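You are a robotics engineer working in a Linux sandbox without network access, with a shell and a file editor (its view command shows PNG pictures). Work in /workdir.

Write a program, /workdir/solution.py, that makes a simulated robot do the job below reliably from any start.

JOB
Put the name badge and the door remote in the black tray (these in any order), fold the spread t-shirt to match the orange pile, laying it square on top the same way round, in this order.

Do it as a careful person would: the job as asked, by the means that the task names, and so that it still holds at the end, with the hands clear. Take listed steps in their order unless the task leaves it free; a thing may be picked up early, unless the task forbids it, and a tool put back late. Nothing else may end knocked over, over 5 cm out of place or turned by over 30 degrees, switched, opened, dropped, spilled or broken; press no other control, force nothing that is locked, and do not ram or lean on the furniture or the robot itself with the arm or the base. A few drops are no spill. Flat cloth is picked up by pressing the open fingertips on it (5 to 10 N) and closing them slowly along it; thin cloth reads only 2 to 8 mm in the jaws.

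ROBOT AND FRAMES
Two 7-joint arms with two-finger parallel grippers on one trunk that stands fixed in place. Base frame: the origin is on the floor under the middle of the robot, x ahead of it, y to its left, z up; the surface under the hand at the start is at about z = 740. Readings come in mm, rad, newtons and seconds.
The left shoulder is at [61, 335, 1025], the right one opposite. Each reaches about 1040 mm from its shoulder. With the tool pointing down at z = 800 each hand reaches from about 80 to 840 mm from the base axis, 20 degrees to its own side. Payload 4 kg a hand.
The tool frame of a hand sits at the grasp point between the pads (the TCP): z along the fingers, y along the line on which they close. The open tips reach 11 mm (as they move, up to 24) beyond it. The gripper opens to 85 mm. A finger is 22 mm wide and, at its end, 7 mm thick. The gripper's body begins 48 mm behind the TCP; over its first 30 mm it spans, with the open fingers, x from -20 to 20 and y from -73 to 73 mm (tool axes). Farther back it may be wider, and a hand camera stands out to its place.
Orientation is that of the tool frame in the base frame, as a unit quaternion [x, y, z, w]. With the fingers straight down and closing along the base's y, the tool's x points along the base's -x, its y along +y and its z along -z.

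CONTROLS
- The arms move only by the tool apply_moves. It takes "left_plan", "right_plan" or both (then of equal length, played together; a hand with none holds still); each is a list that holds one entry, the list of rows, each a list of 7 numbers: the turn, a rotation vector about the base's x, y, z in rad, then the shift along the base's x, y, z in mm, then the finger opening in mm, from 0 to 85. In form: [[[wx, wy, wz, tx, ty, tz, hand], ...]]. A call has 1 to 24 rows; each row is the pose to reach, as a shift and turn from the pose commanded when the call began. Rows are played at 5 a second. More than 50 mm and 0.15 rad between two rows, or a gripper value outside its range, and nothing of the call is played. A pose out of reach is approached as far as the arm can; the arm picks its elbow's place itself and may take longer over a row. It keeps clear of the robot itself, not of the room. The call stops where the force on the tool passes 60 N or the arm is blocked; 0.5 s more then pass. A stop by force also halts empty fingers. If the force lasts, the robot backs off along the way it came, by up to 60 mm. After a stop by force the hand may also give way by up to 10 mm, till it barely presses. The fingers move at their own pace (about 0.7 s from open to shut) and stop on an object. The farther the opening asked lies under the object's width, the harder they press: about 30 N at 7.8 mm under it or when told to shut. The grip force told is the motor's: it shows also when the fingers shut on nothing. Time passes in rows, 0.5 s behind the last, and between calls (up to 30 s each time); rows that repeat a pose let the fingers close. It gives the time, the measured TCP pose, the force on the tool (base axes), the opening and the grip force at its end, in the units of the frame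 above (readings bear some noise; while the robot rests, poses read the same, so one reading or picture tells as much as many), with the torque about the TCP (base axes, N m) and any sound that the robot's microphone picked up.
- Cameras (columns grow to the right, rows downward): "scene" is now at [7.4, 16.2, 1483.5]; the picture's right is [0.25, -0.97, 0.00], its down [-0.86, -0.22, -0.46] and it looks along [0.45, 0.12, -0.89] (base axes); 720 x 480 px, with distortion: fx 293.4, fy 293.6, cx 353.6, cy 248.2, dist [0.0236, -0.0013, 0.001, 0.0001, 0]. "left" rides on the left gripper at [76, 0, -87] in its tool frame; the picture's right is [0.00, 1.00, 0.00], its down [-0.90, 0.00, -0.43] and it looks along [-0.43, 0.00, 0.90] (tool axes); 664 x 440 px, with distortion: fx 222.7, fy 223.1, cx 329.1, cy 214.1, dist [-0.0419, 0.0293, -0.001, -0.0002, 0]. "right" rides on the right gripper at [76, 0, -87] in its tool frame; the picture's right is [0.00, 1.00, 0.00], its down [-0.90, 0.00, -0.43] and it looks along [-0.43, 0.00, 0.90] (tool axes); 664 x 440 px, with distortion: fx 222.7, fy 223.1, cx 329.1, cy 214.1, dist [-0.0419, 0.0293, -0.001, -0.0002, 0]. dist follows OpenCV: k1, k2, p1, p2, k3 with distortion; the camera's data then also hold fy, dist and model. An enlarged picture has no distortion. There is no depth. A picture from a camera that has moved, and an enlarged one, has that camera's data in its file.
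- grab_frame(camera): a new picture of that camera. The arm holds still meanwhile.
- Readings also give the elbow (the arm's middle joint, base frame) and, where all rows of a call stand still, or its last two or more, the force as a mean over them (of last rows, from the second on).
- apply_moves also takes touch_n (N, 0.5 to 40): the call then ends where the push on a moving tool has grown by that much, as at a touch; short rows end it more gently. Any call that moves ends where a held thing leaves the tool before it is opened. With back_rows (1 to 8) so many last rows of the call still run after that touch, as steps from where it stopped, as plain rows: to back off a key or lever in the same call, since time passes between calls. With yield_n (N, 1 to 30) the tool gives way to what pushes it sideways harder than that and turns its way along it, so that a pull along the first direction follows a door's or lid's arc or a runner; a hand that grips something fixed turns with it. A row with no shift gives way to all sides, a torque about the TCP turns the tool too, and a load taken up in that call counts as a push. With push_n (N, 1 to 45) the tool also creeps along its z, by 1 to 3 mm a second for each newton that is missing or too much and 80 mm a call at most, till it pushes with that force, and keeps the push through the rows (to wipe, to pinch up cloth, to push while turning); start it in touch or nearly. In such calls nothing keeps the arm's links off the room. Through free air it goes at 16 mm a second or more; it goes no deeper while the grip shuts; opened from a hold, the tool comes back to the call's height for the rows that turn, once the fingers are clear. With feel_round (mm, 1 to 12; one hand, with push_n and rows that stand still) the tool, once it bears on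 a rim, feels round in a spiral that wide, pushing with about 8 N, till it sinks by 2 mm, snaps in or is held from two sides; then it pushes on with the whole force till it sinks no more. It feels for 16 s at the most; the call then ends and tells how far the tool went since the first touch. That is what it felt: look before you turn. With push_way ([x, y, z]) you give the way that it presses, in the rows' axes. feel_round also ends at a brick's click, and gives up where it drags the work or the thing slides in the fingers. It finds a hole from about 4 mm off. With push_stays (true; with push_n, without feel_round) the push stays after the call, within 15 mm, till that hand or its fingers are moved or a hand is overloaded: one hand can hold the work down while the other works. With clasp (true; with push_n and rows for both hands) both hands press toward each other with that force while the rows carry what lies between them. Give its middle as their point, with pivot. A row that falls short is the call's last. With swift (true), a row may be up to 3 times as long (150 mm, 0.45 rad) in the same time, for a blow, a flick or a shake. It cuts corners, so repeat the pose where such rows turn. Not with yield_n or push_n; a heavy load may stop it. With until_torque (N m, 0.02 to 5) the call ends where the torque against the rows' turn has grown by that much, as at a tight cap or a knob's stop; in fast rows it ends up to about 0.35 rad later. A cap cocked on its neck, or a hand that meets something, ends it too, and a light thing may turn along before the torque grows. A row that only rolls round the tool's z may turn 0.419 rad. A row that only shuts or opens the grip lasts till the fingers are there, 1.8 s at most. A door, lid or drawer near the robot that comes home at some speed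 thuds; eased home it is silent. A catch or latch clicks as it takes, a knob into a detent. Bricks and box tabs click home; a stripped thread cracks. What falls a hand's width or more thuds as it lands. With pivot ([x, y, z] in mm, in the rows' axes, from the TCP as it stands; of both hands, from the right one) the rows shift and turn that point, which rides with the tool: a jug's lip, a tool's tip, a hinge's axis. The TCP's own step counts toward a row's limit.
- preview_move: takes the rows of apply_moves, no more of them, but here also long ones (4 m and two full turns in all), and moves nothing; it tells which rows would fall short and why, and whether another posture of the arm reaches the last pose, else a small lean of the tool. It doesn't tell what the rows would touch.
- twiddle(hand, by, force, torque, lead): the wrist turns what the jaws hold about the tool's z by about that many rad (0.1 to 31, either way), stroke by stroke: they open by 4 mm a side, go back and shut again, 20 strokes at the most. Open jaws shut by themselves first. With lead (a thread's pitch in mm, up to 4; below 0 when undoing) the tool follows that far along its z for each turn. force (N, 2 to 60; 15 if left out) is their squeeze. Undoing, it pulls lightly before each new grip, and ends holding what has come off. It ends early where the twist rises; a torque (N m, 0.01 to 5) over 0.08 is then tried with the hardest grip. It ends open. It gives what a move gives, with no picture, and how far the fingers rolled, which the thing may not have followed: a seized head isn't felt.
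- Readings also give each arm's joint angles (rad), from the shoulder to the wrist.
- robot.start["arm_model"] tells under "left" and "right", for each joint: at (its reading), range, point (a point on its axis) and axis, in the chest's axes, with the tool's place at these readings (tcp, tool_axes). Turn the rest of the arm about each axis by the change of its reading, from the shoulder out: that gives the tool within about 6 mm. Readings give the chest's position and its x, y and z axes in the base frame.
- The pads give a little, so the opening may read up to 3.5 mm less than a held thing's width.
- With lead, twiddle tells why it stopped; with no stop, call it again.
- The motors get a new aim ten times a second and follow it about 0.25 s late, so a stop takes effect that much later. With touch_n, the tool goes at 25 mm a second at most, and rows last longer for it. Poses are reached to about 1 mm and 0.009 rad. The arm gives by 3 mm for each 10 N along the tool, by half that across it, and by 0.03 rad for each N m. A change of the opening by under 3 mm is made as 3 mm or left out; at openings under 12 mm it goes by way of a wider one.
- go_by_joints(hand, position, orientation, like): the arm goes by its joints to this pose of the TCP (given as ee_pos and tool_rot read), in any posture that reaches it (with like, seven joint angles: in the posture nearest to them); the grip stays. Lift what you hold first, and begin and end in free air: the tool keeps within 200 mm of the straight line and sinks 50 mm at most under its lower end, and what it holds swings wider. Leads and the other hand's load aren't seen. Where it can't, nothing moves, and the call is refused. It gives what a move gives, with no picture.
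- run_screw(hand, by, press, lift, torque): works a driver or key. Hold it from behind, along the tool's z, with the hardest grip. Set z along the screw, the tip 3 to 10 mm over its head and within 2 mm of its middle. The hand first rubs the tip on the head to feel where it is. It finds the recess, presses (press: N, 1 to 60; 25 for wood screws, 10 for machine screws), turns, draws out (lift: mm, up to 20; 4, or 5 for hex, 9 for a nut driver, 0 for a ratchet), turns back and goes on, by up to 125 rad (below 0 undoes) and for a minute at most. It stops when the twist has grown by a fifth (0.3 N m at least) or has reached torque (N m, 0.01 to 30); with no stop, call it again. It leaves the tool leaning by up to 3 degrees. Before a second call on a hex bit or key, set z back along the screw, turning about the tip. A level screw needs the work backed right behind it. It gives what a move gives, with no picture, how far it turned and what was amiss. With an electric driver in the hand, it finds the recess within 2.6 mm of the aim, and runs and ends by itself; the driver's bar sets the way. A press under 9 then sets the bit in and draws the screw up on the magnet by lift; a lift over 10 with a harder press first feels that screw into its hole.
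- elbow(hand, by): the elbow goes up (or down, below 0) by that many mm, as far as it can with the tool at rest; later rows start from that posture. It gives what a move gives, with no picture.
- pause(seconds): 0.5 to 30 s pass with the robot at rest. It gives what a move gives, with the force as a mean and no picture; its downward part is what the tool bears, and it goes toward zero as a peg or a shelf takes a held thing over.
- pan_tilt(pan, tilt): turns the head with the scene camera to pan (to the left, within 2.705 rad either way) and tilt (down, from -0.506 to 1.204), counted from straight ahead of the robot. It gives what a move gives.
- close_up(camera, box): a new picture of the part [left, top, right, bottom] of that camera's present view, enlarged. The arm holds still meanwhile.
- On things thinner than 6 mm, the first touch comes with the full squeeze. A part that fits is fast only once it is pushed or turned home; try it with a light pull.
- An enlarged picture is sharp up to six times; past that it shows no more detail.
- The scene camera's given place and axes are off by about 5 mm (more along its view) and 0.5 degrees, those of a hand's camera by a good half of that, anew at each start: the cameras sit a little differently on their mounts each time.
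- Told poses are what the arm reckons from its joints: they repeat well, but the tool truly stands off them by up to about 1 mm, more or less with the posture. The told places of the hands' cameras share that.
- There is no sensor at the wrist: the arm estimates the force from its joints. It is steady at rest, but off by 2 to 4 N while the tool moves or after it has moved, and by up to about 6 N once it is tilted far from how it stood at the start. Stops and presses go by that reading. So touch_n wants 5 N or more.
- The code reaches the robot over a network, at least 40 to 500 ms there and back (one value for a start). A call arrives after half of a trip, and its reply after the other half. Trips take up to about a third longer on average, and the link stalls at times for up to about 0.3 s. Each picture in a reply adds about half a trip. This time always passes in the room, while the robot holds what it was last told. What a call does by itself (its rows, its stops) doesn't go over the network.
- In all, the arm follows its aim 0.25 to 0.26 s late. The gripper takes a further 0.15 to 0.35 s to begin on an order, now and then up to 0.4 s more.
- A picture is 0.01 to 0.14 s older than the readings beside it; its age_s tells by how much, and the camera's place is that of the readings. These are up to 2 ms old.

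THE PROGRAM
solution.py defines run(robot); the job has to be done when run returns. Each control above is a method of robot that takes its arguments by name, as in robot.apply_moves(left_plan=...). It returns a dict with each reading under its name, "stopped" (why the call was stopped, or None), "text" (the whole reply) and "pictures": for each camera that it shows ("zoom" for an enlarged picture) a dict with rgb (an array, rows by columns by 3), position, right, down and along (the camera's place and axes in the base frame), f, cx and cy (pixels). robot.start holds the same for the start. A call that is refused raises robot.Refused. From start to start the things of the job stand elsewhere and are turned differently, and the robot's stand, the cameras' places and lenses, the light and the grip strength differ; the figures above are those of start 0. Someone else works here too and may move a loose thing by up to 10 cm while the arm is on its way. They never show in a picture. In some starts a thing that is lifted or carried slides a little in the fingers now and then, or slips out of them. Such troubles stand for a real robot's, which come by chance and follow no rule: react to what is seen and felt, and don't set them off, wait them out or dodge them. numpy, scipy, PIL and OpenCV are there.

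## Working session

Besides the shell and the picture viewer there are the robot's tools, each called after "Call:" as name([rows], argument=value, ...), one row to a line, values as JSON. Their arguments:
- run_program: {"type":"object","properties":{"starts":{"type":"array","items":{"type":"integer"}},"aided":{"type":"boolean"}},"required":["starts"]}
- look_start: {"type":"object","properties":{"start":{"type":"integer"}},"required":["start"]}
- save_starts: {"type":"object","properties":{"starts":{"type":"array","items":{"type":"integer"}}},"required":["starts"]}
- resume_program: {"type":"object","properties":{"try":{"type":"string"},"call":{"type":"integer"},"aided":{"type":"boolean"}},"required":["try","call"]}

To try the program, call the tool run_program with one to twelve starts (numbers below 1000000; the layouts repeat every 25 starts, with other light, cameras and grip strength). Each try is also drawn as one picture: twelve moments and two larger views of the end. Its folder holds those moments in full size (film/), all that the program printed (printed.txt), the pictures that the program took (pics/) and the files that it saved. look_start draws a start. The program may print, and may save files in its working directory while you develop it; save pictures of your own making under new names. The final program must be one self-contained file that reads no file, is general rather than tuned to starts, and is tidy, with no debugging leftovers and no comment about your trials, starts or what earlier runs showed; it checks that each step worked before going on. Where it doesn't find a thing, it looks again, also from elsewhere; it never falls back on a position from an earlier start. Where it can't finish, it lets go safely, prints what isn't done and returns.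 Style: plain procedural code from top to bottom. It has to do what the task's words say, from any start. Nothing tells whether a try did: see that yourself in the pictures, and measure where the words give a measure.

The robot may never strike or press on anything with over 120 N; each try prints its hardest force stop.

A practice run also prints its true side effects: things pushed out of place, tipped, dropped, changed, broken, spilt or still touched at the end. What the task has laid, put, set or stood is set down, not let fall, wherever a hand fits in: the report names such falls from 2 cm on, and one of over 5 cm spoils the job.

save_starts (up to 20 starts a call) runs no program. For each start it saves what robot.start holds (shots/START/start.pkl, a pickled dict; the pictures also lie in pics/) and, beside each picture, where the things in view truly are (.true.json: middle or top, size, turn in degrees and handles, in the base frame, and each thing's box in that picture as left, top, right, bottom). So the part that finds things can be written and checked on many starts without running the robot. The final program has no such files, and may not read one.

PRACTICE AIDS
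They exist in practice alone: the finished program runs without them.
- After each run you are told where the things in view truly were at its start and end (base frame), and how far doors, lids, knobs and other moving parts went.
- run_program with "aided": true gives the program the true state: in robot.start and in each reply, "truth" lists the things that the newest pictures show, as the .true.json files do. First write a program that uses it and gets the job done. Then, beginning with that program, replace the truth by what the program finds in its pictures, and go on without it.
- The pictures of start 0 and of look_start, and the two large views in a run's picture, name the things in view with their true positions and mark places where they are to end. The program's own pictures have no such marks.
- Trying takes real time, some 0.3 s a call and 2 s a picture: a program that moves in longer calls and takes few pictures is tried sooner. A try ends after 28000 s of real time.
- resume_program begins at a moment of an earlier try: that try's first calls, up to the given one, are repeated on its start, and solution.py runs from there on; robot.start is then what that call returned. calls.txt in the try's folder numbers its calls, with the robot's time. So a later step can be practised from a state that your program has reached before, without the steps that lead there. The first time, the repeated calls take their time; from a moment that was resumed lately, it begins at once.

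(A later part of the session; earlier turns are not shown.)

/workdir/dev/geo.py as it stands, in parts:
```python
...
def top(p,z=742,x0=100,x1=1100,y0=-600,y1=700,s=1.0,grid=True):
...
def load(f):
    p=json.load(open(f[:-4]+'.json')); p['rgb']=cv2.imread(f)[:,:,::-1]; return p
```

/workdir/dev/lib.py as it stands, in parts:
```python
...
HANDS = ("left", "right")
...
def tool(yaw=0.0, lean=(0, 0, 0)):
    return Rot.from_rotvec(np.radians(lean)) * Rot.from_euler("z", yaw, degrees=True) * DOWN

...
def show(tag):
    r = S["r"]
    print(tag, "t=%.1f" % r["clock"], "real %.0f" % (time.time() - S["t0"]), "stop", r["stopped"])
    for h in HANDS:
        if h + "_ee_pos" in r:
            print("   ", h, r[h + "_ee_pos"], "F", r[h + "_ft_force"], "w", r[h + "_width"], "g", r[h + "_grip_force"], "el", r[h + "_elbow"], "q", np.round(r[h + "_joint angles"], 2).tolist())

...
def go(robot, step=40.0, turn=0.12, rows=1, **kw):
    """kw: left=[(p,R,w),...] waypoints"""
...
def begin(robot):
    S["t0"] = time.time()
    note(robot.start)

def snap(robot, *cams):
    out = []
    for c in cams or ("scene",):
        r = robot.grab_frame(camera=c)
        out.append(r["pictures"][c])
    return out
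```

```bash
cd /workdir; ls runs/003_start0 runs/003_start0/pics runs/003_start0/film; cat runs/003_start0/calls.txt | cut -c1-200; head -60 runs/003_start0/printed.txt
```

```text
runs/003_start0:
calls.txt
film
film.png
pics
printed.txt
solution.py

runs/003_start0/film:
00_0s.png
01_7s.png
02_12s.png
03_12s.png
04_16s.png
05_21s.png
06_26s.png
07_27s.png
08_35s.png
09_35s.png
10_39s.png
11_40s.png

runs/003_start0/pics:
000_left.json
000_left.png
000_right.json
000_right.png
000_scene.json
000_scene.png
006_left.json
006_left.png
007_right.json
007_right.png
009_scene.json
009_scene.png
010_left.json
010_left.png
011_right.json
011_right.png
013_scene.json
013_scene.png
014_left.json
014_left.png
015_right.json
015_right.png
018_scene.json
018_scene.png
019_left.json
019_left.png
020_right.json
020_right.png
024_scene.json
024_scene.png
025_left.json
025_left.png
026_right.json
026_right.png
1 4.4 s apply_moves
2 6.8 s apply_moves
3 12.4 s apply_moves
4 12.7 s grab_frame
5 13.3 s grab_frame
6 15.5 s apply_moves
7 15.8 s grab_frame
8 16.3 s grab_frame
9 16.7 s grab_frame
10 20.3 s apply_moves
11 20.6 s grab_frame
12 21.0 s grab_frame
13 21.4 s grab_frame
14 26.4 s apply_moves
15 26.7 s grab_frame
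16 27.2 s grab_frame
17 27.6 s grab_frame
18 35.4 s apply_moves
19 38.4 s apply_moves
20 38.7 s grab_frame
21 39.1 s grab_frame
22 39.6 s grab_frame
above t=4.4 real 4 stop None
    left [724.6, 472.1, 776.3] F [-1.3, -0.6, 1.4] w 44.8 g 0.1 el [432.1, 433.1, 1193.1] q [-0.26, 1.16, -0.13, 0.77, 0.13, 1.22, 1.7]
    right [741.0, -138.7, 775.0] F [-1.3, 1.0, 0.7] w 44.8 g 0.1 el [434.0, -172.9, 1138.2] q [0.42, 1.29, 0.65, 0.54, -0.63, 1.41, -1.64]
clock: 4.4
left_ee_pos: [724.6, 472.1, 776.3]
left_tool_rot: [0.716, -0.698, 0.001, 0.001]
left_ft_force: [-1.3, -0.6, 1.4]
left_wrist_torque: [0.08, -0.26, -0.12]
left_width: 44.8
left_grip_force: 0.1
left_joint angles: [-0.257, 1.162, -0.134, 0.766, 0.129, 1.22, 1.705]
left_elbow: [432.1, 433.1, 1193.1]
right_ee_pos: [741.0, -138.7, 775.0]
right_tool_rot: [0.716, -0.698, -0.001, 0.001]
right_ft_force: [-1.3, 1.0, 0.7]
right_wrist_torque: [-0.15, -0.15, -0.08]
right_width: 44.8
right_grip_force: 0.1
right_joint angles: [0.415, 1.29, 0.648, 0.543, -0.628, 1.414, -1.641]
right_elbow: [434.0, -172.9, 1138.2]
left joints allow a turn about the tool's z of: [1.571, -5.061]
right joints allow a turn about the tool's z of: [1.396, -4.887]
chest position: [-0.0, 0.1, 1024.9]
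chest axes: [[1.0, 0.0, 0.0001], [0.0, 1.0, 0.0], [-0.0001, 0.0, 1.0]]
head pan, tilt: [0.251, 1.089]
dict_keys([])
press t=6.8 real 16 stop None
    left [725.0, 472.1, 763.8] F [-3.2, -2.3, 8.6] w 45.2 g 1.4 el [433.9, 434.0, 1186.0] q [-0.26, 1.18, -0.13, 0.77, 0.13, 1.2, 1.7]
    right [741.1, -137.6, 763.6] F [-3.2, -0.3, 9.4] w 45.2 g 1.8 el [434.0, -170.9, 1134.0] q [0.42, 1.3, 0.64, 0.56, -0.63, 1.38, -1.63]
clock: 6.8
left_ee_pos: [725.0, 472.1, 763.8]
left_tool_rot: [0.716, -0.698, 0.001, 0.0]
left_ft_force: [-3.2, -2.3, 8.6]
left_wrist_torque: [0.29, -0.04, -0.12]
left_width: 45.2
left_grip_force: 1.4
left_joint angles: [-0.257, 1.178, -0.134, 0.77, 0.131, 1.199, 1.703]
left_elbow: [433.9, 434.0, 1186.0]
right_ee_pos: [741.1, -137.6, 763.6]
right_tool_rot: [0.716, -0.698, 0.001, -0.002]
right_ft_force: [-3.2, -0.3, 9.4]
right_wrist_torque: [0.09, -0.05, -0.09]
right_width: 45.2
right_grip_force: 1.8
right_joint angles: [0.419, 1.299, 0.642, 0.562, -0.628, 1.382, -1.634]
right_elbow: [434.0, -170.9, 1134.0]
left joints allow a turn about the tool's z of: [1.571, -5.061]
right joints allow a turn about the tool's z of: [1.396, -4.887]
chest position: [-0.4, -0.0, 1024.9]
chest axes: [[1.0, 0.0, 0.0005], [0.0, 1.0, 0.0001], [-0.0005, -0.0001, 1.0]]
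head pan, tilt: [0.251, 1.089]
pinch t=12.4 real 66 stop None
    left [726.0, 471.2, 766.2] F [1.3, -0.9, 7.4] w 3.2 g 29.3 el [433.9, 432.9, 1188.0] q [-0.26, 1.18, -0.13, 0.77, 0.13, 1.2, 1.7]
    right [742.1, -135.9, 766.2] F [-1.8, 0.4, 6.7] w 4.0 g 30.0 el [433.9, -171.1, 1135.1] q [0.42, 1.3, 0.64, 0.56, -0.62, 1.39, -1.63]
clock: 12.4
left_ee_pos: [726.0, 471.2, 766.2]
left_tool_rot: [0.716, -0.698, 0.002, -0.002]
left_ft_force: [1.3, -0.9, 7.4]
left_mean force: [-0.07, -0.75, 7.22]
left_wrist_torque: [0.02, -0.05, 0.03]
```

View /workdir/runs/003_start0/film.png

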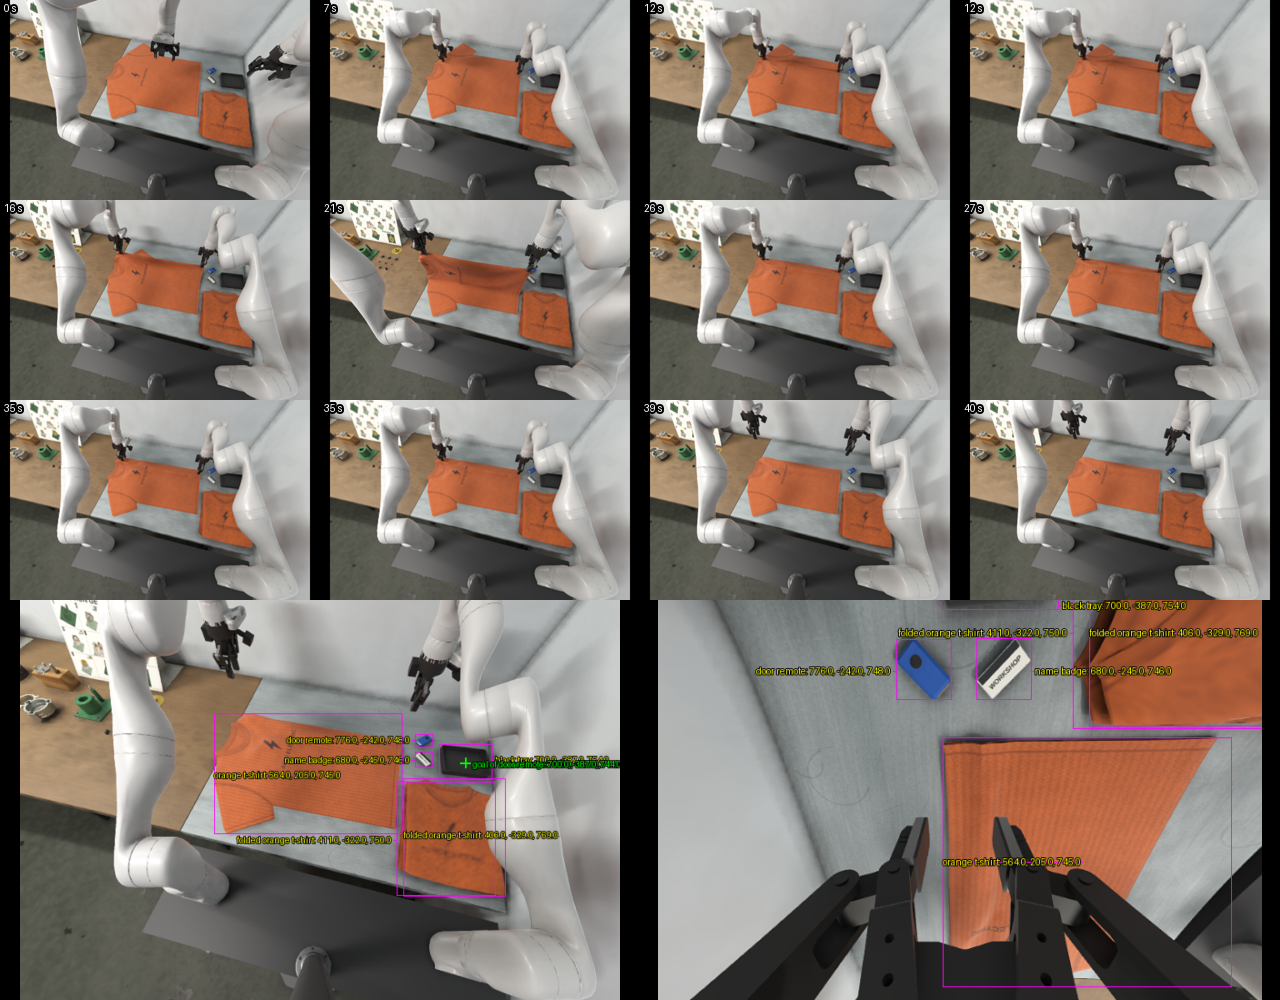

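```bash
cd /workdir; cat > dev/view.py <<'E'
import sys, glob; sys.path.insert(0,'/workdir/dev')
from geo import *
# usage: view.py out run item... ; item = name or name:t (top view)
out,run=sys.argv[1:3]; ims=[]
for it in sys.argv[3:]:
    a=it.split(':'); f=glob.glob(f'/workdir/runs/{run}*/pics/{a[0]}*.png')[0] if not a[0].startswith('f') else glob.glob(f'/workdir/runs/{run}*/film/{a[0][1:]}*.png')[0]
    if len(a)>1:
        z=float(a[2]) if len(a)>2 else 745
        p=load(f)
        if a[1]=='t': im=top(p,z,170,1010,-560,700,1.75)
        elif a[1]=='p': im=top(p,z,170,650,-560,160,1.0)
        elif a[1]=='s': im=top(p,z,330,850,-210,570,780/720)
    else: im=cv2.imread(f)
    c=np.zeros((480,720,3),'u1'); k=min(720/im.shape[1],480/im.shape[0]); im=cv2.resize(im,None,fx=k,fy=k,interpolation=cv2.INTER_AREA)
    c[:im.shape[0],:im.shape[1]]=im[:480,:720]; cv2.putText(c,it,(500,470),0,.7,(0,255,0),2); ims.append(c)
if len(ims)%2: ims.append(ims[0]*0)
cv2.imwrite(f'/workdir/dev/{out}.png',np.vstack([np.hstack(ims[i:i+2]) for i in range(0,len(ims),2)]))
E
python3 dev/view.py v 003 006 007 013 014 024:t 025
```

```text
(no output)
```

View /workdir/dev/v.png

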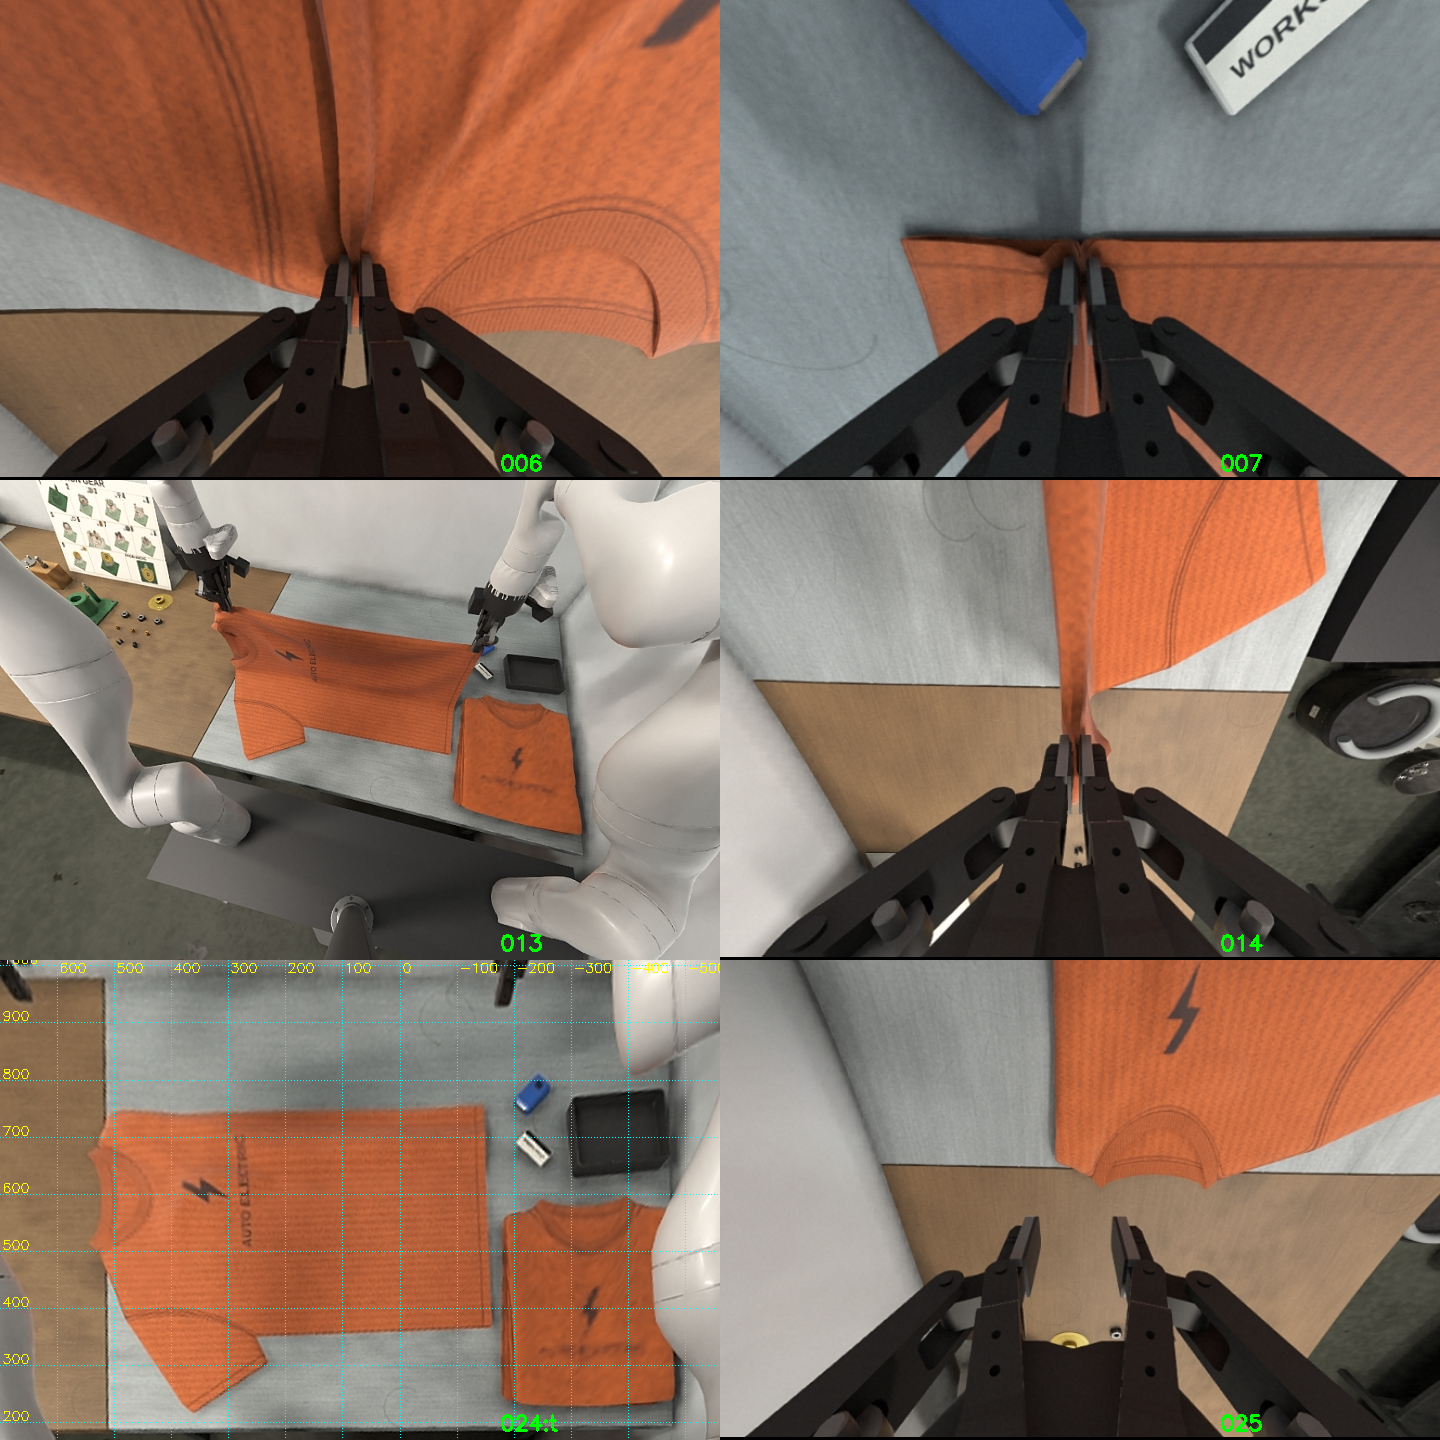

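```bash
cd /workdir; cat > dev/reach.py <<'E'
exec(open('/workdir/dev/lib.py').read())
SH={'left':np.array([61,335,1025.]),'right':np.array([61,-335,1025.])}
def waist(c, z, th, phl, phr, half=112, w=None):
    out={}
    for h,side,yaw,a,ph in (("left",1,90,15,phl),("right",-1,270,8,phr)):
        H=Rot.from_euler("z",th,degrees=True)
        R=H*Rot.from_euler("y",-ph,degrees=True)*Rot.from_euler("x",-a,degrees=True)*tool(yaw)
        tip=np.array([*c,z])+H.apply([0,side*half,0])
        out[h]=(tip-R.apply([0,0,23]),R,w)
    return out
if __name__=='__main__':
  for a in [((505,165),745,91,0,0),((505,130),850,91,0,10),((500,80),980,91,5,25),((490,20),1130,91,15,40),((480,-60),1170,70,25,40),((500,-190),1170,35,45,40),((560,-329),1170,0,60,40),((610,-329),1170,0,60,40),((590,-329),1120,0,55,40),((420,-329),950,0,30,15),((300,-329),840,0,5,-5),((245,-329),800,0,0,-12)]:
    o=waist(*a); print(a,[(h,np.round(p-R.apply([0,0,310])).tolist(),round(np.linalg.norm(p-R.apply([0,0,310])-SH[h]))) for h,(p,R,w) in o.items()])
E
python3 dev/reach.py
```

```text
((505, 165), 745, 91, 0, 0) [('left', [307.0, 162.0, 1067.0], 304), ('right', [571.0, 166.0, 1075.0], 716)]
((505, 130), 850, 91, 0, 10) [('left', [307.0, 127.0, 1172.0], 354), ('right', [572.0, 74.0, 1175.0], 671)]
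((500, 80), 980, 91, 5, 25) [('left', [302.0, 49.0, 1300.0], 465), ('right', [568.0, -58.0, 1279.0], 631)]
((490, 20), 1130, 91, 15, 40) [('left', [293.0, -67.0, 1441.0], 623), ('right', [559.0, -191.0, 1383.0], 630)]
((480, -60), 1170, 70, 25, 40) [('left', [247.0, -120.0, 1462.0], 657), ('right', [469.0, -282.0, 1423.0], 572)]
((500, -190), 1170, 35, 45, 40) [('left', [200.0, -158.0, 1397.0], 633), ('right', [364.0, -365.0, 1423.0], 501)]
((560, -329), 1170, 0, 60, 40) [('left', [281.0, -131.0, 1331.0], 599), ('right', [348.0, -395.0, 1423.0], 494)]
((610, -329), 1170, 0, 60, 40) [('left', [331.0, -131.0, 1331.0], 619), ('right', [398.0, -395.0, 1423.0], 525)]
((590, -329), 1120, 0, 55, 40) [('left', [327.0, -131.0, 1304.0], 605), ('right', [378.0, -395.0, 1373.0], 474)]
((420, -329), 950, 0, 30, 15) [('left', [259.0, -131.0, 1229.0], 546), ('right', [335.0, -395.0, 1269.0], 371)]
((300, -329), 840, 0, 5, -5) [('left', [272.0, -131.0, 1160.0], 529), ('right', [329.0, -395.0, 1169.0], 310)]
((245, -329), 800, 0, 0, -12) [('left', [245.0, -131.0, 1122.0], 510), ('right', [314.0, -395.0, 1123.0], 277)]
```

```bash
cd /workdir; cat > dev/e2.py <<'E'
O = np.array([601.5, -161.5]); U = np.array([-0.027, 0.9996]); V = np.array([0.9996, 0.027])
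def P(u, v, z): return np.array([*(O + u * U + v * V), z])
RL, RR = tool(91.5), tool(271.5)
def pair(*vzw):
    return dict(left=[(P(630, v, z), RL, w) for v, z, w in vzw], right=[(P(20, v, z), RR, w) for v, z, w in vzw])
def waist(c, z, th, phl, phr, w, half=112):
    out={}
    for h,side,yaw,a,ph in (("left",1,90,15,phl),("right",-1,270,8,phr)):
        H=Rot.from_euler("z",th,degrees=True)
        R=H*Rot.from_euler("y",-ph,degrees=True)*Rot.from_euler("x",-a,degrees=True)*tool(yaw)
        tip=np.array([*c,z])+H.apply([0,side*half,0])
        out[h]=(tip-R.apply([0,0,23]),R,w)
    return out
def waists(*ws):
    ws=[waist(*a) for a in ws]
    return {h:[w[h] for w in ws] for h in HANDS}
def pinch(robot):
    go(robot, rows=6, left=(None, None, None), right=(None, None, None), push_n=7); show("press")
    go(robot, rows=12, left=(None, None, 0), right=(None, None, 0), push_n=7); show("pinch")
def run(robot):
    begin(robot)
    go(robot, left=(P(630,-143,950), RL, 45), right=((480,-200,980), tool(150), 45))
    go(robot, **pair((-143, 900, 45), (-143, 768, 45))); show("above")
    pinch(robot)
    go(robot, step=22, **pair((-130, 830, 0), (60, 1000, 0))); show("top")
    snap(robot, "scene")
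    go(robot, step=18, **pair((-150, 785, 0), (-229, 772, 0))); show("down")
    go(robot, left=(None, None, 40), right=(None, None, 40))
    go(robot, step=45, **pair((-229, 850, 45), (-100, 950, 45))); show("up")
    snap(robot, "scene", "left", "right")
    v = -229 - 22 + 286
    go(robot, step=45, **pair((v, 850, 45), (v, 768, 45))); show("above")
    pinch(robot)
    go(robot, step=22, **pair((v-13, 830, 0), (v-200, 1000, 0))); show("top")
    snap(robot, "scene")
    go(robot, step=18, **pair((v-15, 800, 0), (v-3, 773, 0))); show("down")
    go(robot, left=(None, None, 40), right=(None, None, 40))
    go(robot, step=45, **pair((v, 850, 45), (v-140, 950, 45))); show("up")
    snap(robot, "scene", "left", "right")
    c = P(325, v + 19 - 143, 0)[:2]
    go(robot, left=((400, 330, 950), tool(180), 45), right=((550, -100, 950), tool(358), 45))
    go(robot, step=45, **waists((c, 850, 91.5, 0, 0, 45), (c, 750, 91.5, 0, 0, 45))); show("above")
    snap(robot, "scene")
    pinch(robot)
    snap(robot, "left", "right")
    go(robot, step=22, **waists((c+(0,-35),850,91.5,0,10,0), (c+(-5,-85),980,91.5,5,25,0))); show("half up")
    snap(robot, "scene")
    go(robot, step=22, **waists((c+(-15,-145),1130,91.5,15,40,0), ((480,-60),1170,70,25,40,0))); show("up")
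    snap(robot, "scene")
    go(robot, step=22, **waists(((500,-190),1170,35,45,40,0), ((560,-329),1170,1,60,40,0), ((620,-329),1170,1,60,40,0))); show("over")
    snap(robot, "scene")
    go(robot, step=18, **waists(((590,-329),1120,1,55,40,0), ((420,-329),950,1,30,15,0))); show("half down")
    snap(robot, "scene")
    go(robot, step=18, **waists(((300,-329),840,1,5,-5,0), ((245,-329),795,1,0,-12,0))); show("down")
    snap(robot, "scene", "left", "right")
    go(robot, left=(None, None, 40), right=(None, None, 40))
    go(robot, step=45, **waists(((245,-329),900,1,0,-12,40), ((400,-300),1000,1,0,0,40))); show("up")
    snap(robot, "scene", "left", "right")
    go(robot, step=45, left=((500, 200, 1000), tool(90), 85), right=((450, -320, 1100), tool(270), 85)); show("away")
    snap(robot, "scene", "right")
E
cat dev/lib.py dev/e2.py > solution.py
```

```text
(no output)
```

Call:
run_program(starts=[1], aided=true)

```text
start 1: the program ran to its end; ended at 99 s after 50 calls; force stops 0; side effects: none; picture: runs/004_start1/film.png
truly, at the start (base frame, mm): name badge middle [681.0, -210.0, 746.0], turned -73.0 degrees; black tray top [716.0, -382.0, 744.0], turned -97.0 degrees; door remote middle [769.0, -206.0, 748.0], turned -38.0 degrees; orange t-shirt middle [592.0, 205.0, 742.0], its own corners (two of the hem, then the upper outer ends) [[353.0, -169.0, 742.0], [850.0, -156.0, 742.0], [949.0, 397.0, 741.0], [225.0, 378.0, 741.0]], the middle of its top edge [583.0, 518.0, 742.0], 100% lying open; folded orange t-shirt middle [406.0, -329.0, 769.0], turned -89.0 degrees; folded orange t-shirt middle [411.0, -323.0, 750.0], turned -91.0 degrees; black tray middle [716.0, -382.0, 754.0], turned -97.0 degrees
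truly, at the end (base frame, mm): name badge middle [681.0, -210.0, 746.0], turned -73.0 degrees; black tray top [716.0, -382.0, 744.0], turned -97.0 degrees; door remote middle [769.0, -206.0, 748.0], turned -38.0 degrees; orange t-shirt middle [438.0, -333.0, 789.0], its own corners (two of the hem, then the upper outer ends) [[563.0, -227.0, 786.0], [506.0, -469.0, 752.0], [560.0, -421.0, 782.0], [543.0, -276.0, 785.0]], the middle of its top edge [600.0, -329.0, 749.0], 32% lying open; folded orange t-shirt middle [405.0, -329.0, 769.0], turned -89.0 degrees; folded orange t-shirt middle [411.0, -323.0, 750.0], turned -91.0 degrees; black tray middle [716.0, -382.0, 754.0], turned -97.0 degrees
 -1.0, 6.3] w 7.7 g 18.4 el [226.2, 160.2, 1372.0] q [0.82, 0.6, 0.28, 2.35, 0.59, -0.01, -1.22]
    right [614.1, 165.3, 768.8] F [0.8, 1.6, 8.4] w 3.5 g 26.6 el [382.0, -81.9, 1132.8] q [0.67, 1.32, -0.47, 0.5, 0.58, 1.28, 2.24]
half up t=71.8 real 325 stop None
    left [379.8, 71.2, 999.2] F [-0.1, -0.8, -2.4] w 7.0 g 17.7 el [132.1, 268.0, 1435.0] q [0.76, 0.23, -0.12, 1.8, 0.32, 1.05, -1.05]
    right [607.3, 67.4, 994.7] F [1.3, 0.9, 0.6] w 3.2 g 26.1 el [362.9, -296.0, 1315.1] q [0.14, 0.82, -0.79, 1.09, 0.33, 1.03, 2.39]
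up t=75.5 real 351 stop None
    left [366.4, -28.4, 1189.8] F [-0.3, 0.1, -1.0] w 6.7 g 16.7 el [151.9, 175.0, 1405.0] q [1.07, 0.44, -0.2, 0.96, 0.6, 1.88, -0.7]
    right [576.8, -110.9, 1187.2] F [-0.6, -2.5, -1.4] w 3.2 g 27.3 el [189.1, -427.0, 1414.1] q [-0.59, 0.4, -1.09, 1.36, -0.06, 0.99, 2.41]
over t=80.8 real 388 stop None
    left [598.4, -210.9, 1181.3] F [-3.6, -1.4, 2.4] w 6.4 g 14.4 el [216.0, 152.0, 1372.9] q [0.87, 0.6, -0.3, 1.13, 1.2, 0.89, 0.1]
    right [607.8, -437.6, 1187.7] F [1.9, 0.8, -2.2] w 3.2 g 26.7 el [97.9, -403.9, 1436.9] q [-1.0, 0.21, -1.0, 1.5, 0.35, 0.84, 1.46]
half down t=85.3 real 421 stop None
    left [406.7, -211.4, 969.1] F [-3.3, -2.1, 1.4] w 6.1 g 14.0 el [212.9, 143.1, 1369.0] q [0.91, 0.62, -0.43, 1.48, 0.91, 0.83, -0.15]
    right [416.1, -438.1, 971.3] F [0.0, 0.4, 0.1] w 3.2 g 27.0 el [73.8, -384.1, 1442.0] q [-1.16, 0.14, -1.01, 2.09, 0.32, 0.71, 1.52]
down t=89.1 real 450 stop stopped in row 11 (right hand): the arm was blocked (upper arm on something outside); the commanded pose is now the measured one
    left [301.5, -210.3, 865.6] F [-1.7, -2.4, 0.6] w 5.1 g 26.8 el [271.0, 136.0, 1332.0] q [0.77, 0.76, -0.63, 1.56, 0.66, 0.73, -0.09]
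    right [311.5, -442.2, 875.1] F [0.8, -0.9, 0.0] w 3.2 g 27.2 el [136.1, -430.0, 1426.0] q [-0.86, 0.31, -0.78, 2.28, 0.59, 0.76, 1.24]
up t=94.2 real 478 stop None
    left [398.4, -182.0, 1021.6] F [-0.9, -2.8, 1.1] w 40.0 g 0.1 el [301.9, 196.0, 1342.0] q [0.53, 0.73, -0.81, 1.11, 0.42, 1.25, 0.34]
    right [401.9, -408.8, 1023.4] F [-0.5, 1.3, 0.3] w 40.3 g 0.1 el [108.0, -396.0, 1438.0] q [-0.86, 0.21, -0.88, 1.8, 0.32, 1.23, 1.46]
away t=98.4 real 484 stop None
    left [500.2, 199.2, 1000.7] F [-1.0, -1.2, 0.5] w 85.1 g 0.0 el [261.1, 390.1, 1389.0] q [-0.25, 0.53, -0.87, 1.49, 0.42, 1.3, 0.91]
    right [450.3, -320.0, 1099.0] F [0.7, -2.3, -1.9] w 85.1 g 0.0 el [151.0, -411.8, 1427.0] q [-0.67, 0.31, -0.95, 1.46, 0.25, 1.51, 1.3]
```

```bash
cd /workdir; ls runs/004_start1/pics | grep png | tr '\n' ' '; cat runs/004_start1/calls.txt | tr '\n' ';'; head -48 runs/004_start1/printed.txt
```

```text
000_left.png 000_right.png 000_scene.png 009_scene.png 014_scene.png 015_left.png 016_right.png 023_scene.png 028_scene.png 029_left.png 030_right.png 034_scene.png 038_left.png 039_right.png 041_scene.png 043_scene.png 046_scene.png 048_scene.png 050_scene.png 051_left.png 052_right.png 055_scene.png 056_left.png 057_right.png 059_scene.png 060_right.png 1 5.1 s apply_moves;2 10.2 s apply_moves;3 12.1 s apply_moves;4 16.0 s apply_moves;5 19.8 s apply_moves;6 20.0 s grab_frame;7 25.3 s apply_moves;8 26.8 s apply_moves;9 28.7 s apply_moves;10 29.0 s grab_frame;11 29.3 s grab_frame;12 29.6 s grab_frame;13 31.7 s apply_moves;14 34.1 s apply_moves;15 42.4 s apply_moves;16 46.1 s apply_moves;17 46.2 s grab_frame;18 50.8 s apply_moves;19 52.3 s apply_moves;20 55.0 s apply_moves;21 55.1 s grab_frame;22 55.4 s grab_frame;23 55.6 s grab_frame;24 59.0 s apply_moves;25 62.0 s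 apply_moves;26 62.1 s grab_frame;27 64.1 s apply_moves;28 68.0 s apply_moves;29 68.2 s grab_frame;30 68.4 s grab_frame;31 71.8 s apply_moves;32 72.0 s grab_frame;33 75.5 s apply_moves;34 75.7 s grab_frame;35 80.8 s apply_moves;36 81.0 s grab_frame;37 85.3 s apply_moves;38 85.5 s grab_frame;39 89.1 s apply_moves;40 89.2 s grab_frame;41 89.5 s grab_frame;42 89.8 s grab_frame;43 92.2 s apply_moves;44 94.2 s apply_moves;45 94.4 s grab_frame;46 94.7 s grab_frame;47 94.9 s grab_frame;48 98.4 s apply_moves;49 98.5 s grab_frame;50 98.8 s grab_frame;above t=10.2 real 9 stop None
    left [441.3, 463.5, 767.7] F [0.1, -1.9, 2.1] w 45.1 g 0.0 el [292.2, 450.0, 1354.9] q [-0.46, 0.67, -0.17, 2.0, 0.22, 0.48, 1.67]
    right [457.4, -145.2, 767.8] F [0.4, -2.2, 1.1] w 45.1 g 0.0 el [327.0, -254.0, 1340.8] q [0.3, 0.72, -0.2, 1.87, 0.26, 0.57, 0.93]
press t=12.1 real 19 stop None
    left [441.3, 462.9, 764.1] F [-1.5, -1.2, 7.3] w 45.4 g 0.2 el [295.0, 450.0, 1352.0] q [-0.45, 0.68, -0.16, 2.0, 0.23, 0.47, 1.67]
    right [457.8, -145.4, 764.0] F [-0.8, -2.2, 8.2] w 45.4 g 0.8 el [328.9, -251.8, 1338.9] q [0.3, 0.73, -0.2, 1.88, 0.26, 0.56, 0.93]
pinch t=16.0 real 43 stop None
    left [441.8, 462.9, 766.4] F [1.1, -2.2, 6.0] w 3.5 g 27.0 el [293.0, 450.0, 1354.1] q [-0.45, 0.68, -0.16, 2.0, 0.23, 0.47, 1.66]
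    right [457.2, -144.3, 766.5] F [-1.4, 1.8, 7.5] w 3.5 g 26.5 el [329.1, -256.0, 1339.9] q [0.29, 0.73, -0.21, 1.87, 0.26, 0.57, 0.94]
top t=19.8 real 67 stop None
    left [644.1, 470.2, 997.7] F [0.4, -1.2, -1.2] w 3.5 g 26.5 el [333.9, 431.0, 1326.9] q [-0.34, 0.77, -0.24, 0.88, 0.16, 1.51, 1.7]
    right [661.6, -140.4, 997.1] F [0.5, 0.6, -0.2] w 3.5 g 26.6 el [373.1, -265.0, 1298.9] q [0.22, 0.87, -0.26, 0.7, 0.2, 1.59, 1.21]
down t=25.3 real 103 stop None
    left [355.9, 461.8, 773.3] F [-0.3, -0.4, 2.3] w 3.5 g 27.5 el [251.0, 453.9, 1378.9] q [-0.55, 0.57, -0.18, 2.25, 0.3, 0.34, 1.67]
    right [371.9, -148.3, 772.3] F [1.0, 0.7, 1.0] w 3.5 g 26.3 el [287.1, -244.8, 1367.9] q [0.38, 0.62, -0.2, 2.13, 0.28, 0.42, 0.79]
up t=28.7 real 119 stop None
    left [483.6, 465.8, 950.7] F [-0.1, -2.0, 1.1] w 45.4 g 0.0 el [208.0, 420.8, 1408.1] q [-0.52, 0.43, -0.3, 1.65, 0.14, 1.08, 1.72]
    right [500.6, -144.1, 949.7] F [2.8, 0.0, 1.0] w 45.4 g 0.1 el [257.0, -292.1, 1395.0] q [0.22, 0.5, -0.27, 1.54, 0.14, 1.12, 1.07]
above t=31.7 real 126 stop None
    left [619.7, 469.5, 766.9] F [-0.9, -1.3, 0.4] w 45.4 g 0.1 el [374.9, 457.0, 1273.2] q [-0.37, 0.94, -0.23, 1.34, 0.24, 0.89, 1.62]
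    right [636.4, -140.3, 768.5] F [-0.7, 1.1, -0.9] w 45.4 g 0.1 el [404.9, -261.1, 1255.1] q [0.21, 1.0, -0.22, 1.2, 0.22, 0.96, 1.14]
press t=34.1 real 139 stop None
    left [620.3, 469.5, 763.8] F [-1.1, -1.6, 7.3] w 46.1 g 1.4 el [376.1, 457.1, 1271.9] q [-0.36, 0.95, -0.23, 1.34, 0.24, 0.88, 1.62]
    right [637.1, -140.1, 764.0] F [-1.2, -0.1, 7.0] w 45.1 g 1.1 el [407.1, -260.0, 1251.9] q [0.22, 1.0, -0.21, 1.2, 0.22, 0.96, 1.14]
pinch t=42.4 real 193 stop None
    left [621.3, 469.3, 766.4] F [-0.2, -1.2, 6.8] w 3.2 g 26.6 el [375.9, 456.2, 1272.1] q [-0.36, 0.95, -0.23, 1.33, 0.24, 0.89, 1.62]
    right [636.8, -139.3, 766.5] F [-0.6, 1.4, 7.3] w 3.5 g 9.3 el [406.3, -259.9, 1254.0] q [0.22, 1.0, -0.22, 1.2, 0.22, 0.96, 1.14]
top t=46.1 real 211 stop None
    left [417.6, 464.5, 994.9] F [0.1, -0.9, -0.4] w 3.2 g 26.6 el [139.0, 396.1, 1433.0] q [-0.64, 0.25, -0.34, 1.76, 0.08, 1.15, 1.82]
    right [435.1, -147.4, 995.6] F [-0.1, 1.6, -0.8] w 3.2 g 9.1 el [192.9, -306.9, 1422.9] q [0.21, 0.33, -0.32, 1.65, 0.11, 1.19, 1.03]
down t=50.8 real 232 stop None
    left [617.5, 468.1, 774.4] F [-2.6, -0.6, 2.9] w 3.2 g 26.0 el [371.0, 454.9, 1279.0] q [-0.37, 0.93, -0.24, 1.35, 0.26, 0.9, 1.6]
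    right [633.8, -140.3, 773.4] F [2.1, -0.6, 0.4] w 3.2 g 9.7 el [404.0, -264.1, 1256.9] q [0.21, 0.99, -0.23, 1.2, 0.24, 0.98, 1.12]
up t=55.0 real 247 stop None
    left [480.1, 465.3, 950.0] F [-1.4, -2.8, -0.7] w 45.1 g 0.1 el [205.9, 423.9, 1407.9] q [-0.54, 0.43, -0.33, 1.66, 0.17, 1.08, 1.7]
    right [495.3, -144.5, 949.7] F [0.7, 0.7, 1.3] w 45.1 g 0.0 el [256.9, -296.9, 1395.1] q [0.2, 0.5, -0.31, 1.55, 0.17, 1.12, 1.05]
above t=62.0 real 256 stop None
    left [385.5, 157.9, 772.1] F [-1.3, -1.1, 1.8] w 45.1 g 0.0 el [226.0, 167.0, 1374.9] q [0.8, 0.58, 0.26, 2.34, 0.6, 0.02, -1.22]
    right [612.6, 163.1, 771.9] F [-1.4, 0.5, -0.7] w 45.1 g 0.4 el [382.0, -82.8, 1135.8] q [0.67, 1.31, -0.48, 0.51, 0.58, 1.29, 2.24]
press t=64.1 real 269 stop None
    left [387.1, 157.9, 767.7] F [-2.7, 0.5, 3.1] w 45.1 g 0.0 el [230.1, 161.9, 1371.0] q [0.8, 0.6, 0.26, 2.34, 0.59, 0.0, -1.22]
    right [614.0, 164.4, 766.6] F [-3.0, -0.1, 5.3] w 45.4 g 0.9 el [382.9, -82.0, 1132.1] q [0.67, 1.32, -0.48, 0.5, 0.58, 1.28, 2.24]
pinch t=68.0 real 295 stop None
    left [387.9, 157.2, 769.5] F [-0.1, -1.0, 6.3] w 7.7 g 18.4 el [226.2, 160.2, 1372.0] q [0.82, 0.6, 0.28, 2.35, 0.59, -0.01, -1.22]
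    right [614.1, 165.3, 768.8] F [0.8, 1.6, 8.4] w 3.5 g 26.6 el [382.0, -81.9, 1132.8] q [0.67, 1.32, -0.47, 0.5, 0.58, 1.28, 2.24]
half up t=71.8 real 325 stop None
    left [379.8, 71.2, 999.2] F [-0.1, -0.8, -2.4] w 7.0 g 17.7 el [132.1, 268.0, 1435.0] q [0.76, 0.23, -0.12, 1.8, 0.32, 1.05, -1.05]
    right [607.3, 67.4, 994.7] F [1.3, 0.9, 0.6] w 3.2 g 26.1 el [362.9, -296.0, 1315.1] q [0.14, 0.82, -0.79, 1.09, 0.33, 1.03, 2.39]
```

View /workdir/runs/004_start1/film.png

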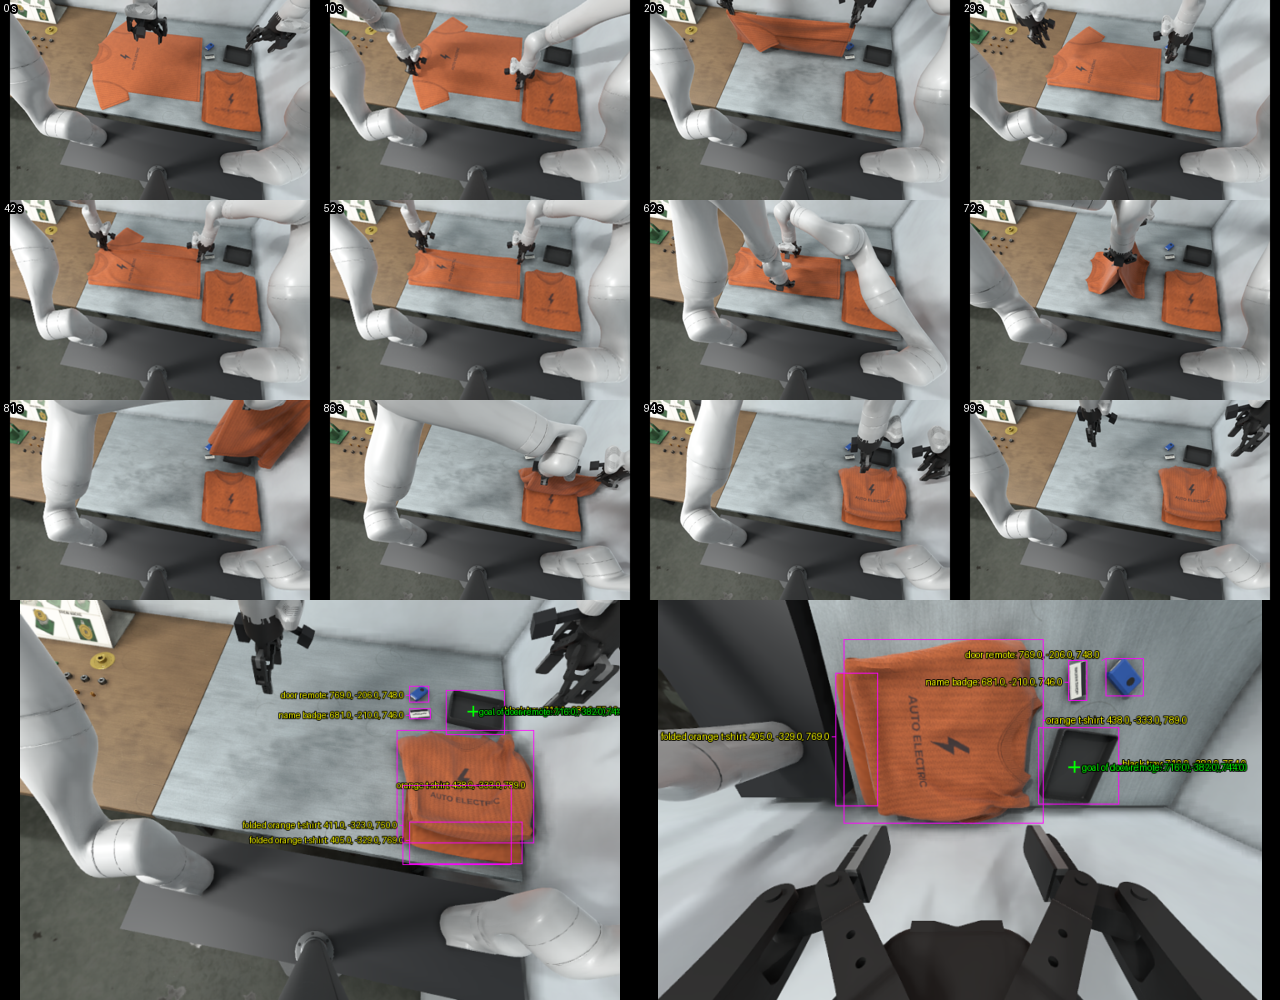

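```bash
cd /workdir; python3 dev/view.py v 004 009 014:t 028:t 030 038 039; python3 dev/view.py w 004 041 043 046 048 051 052
```

```text
(no output)
```

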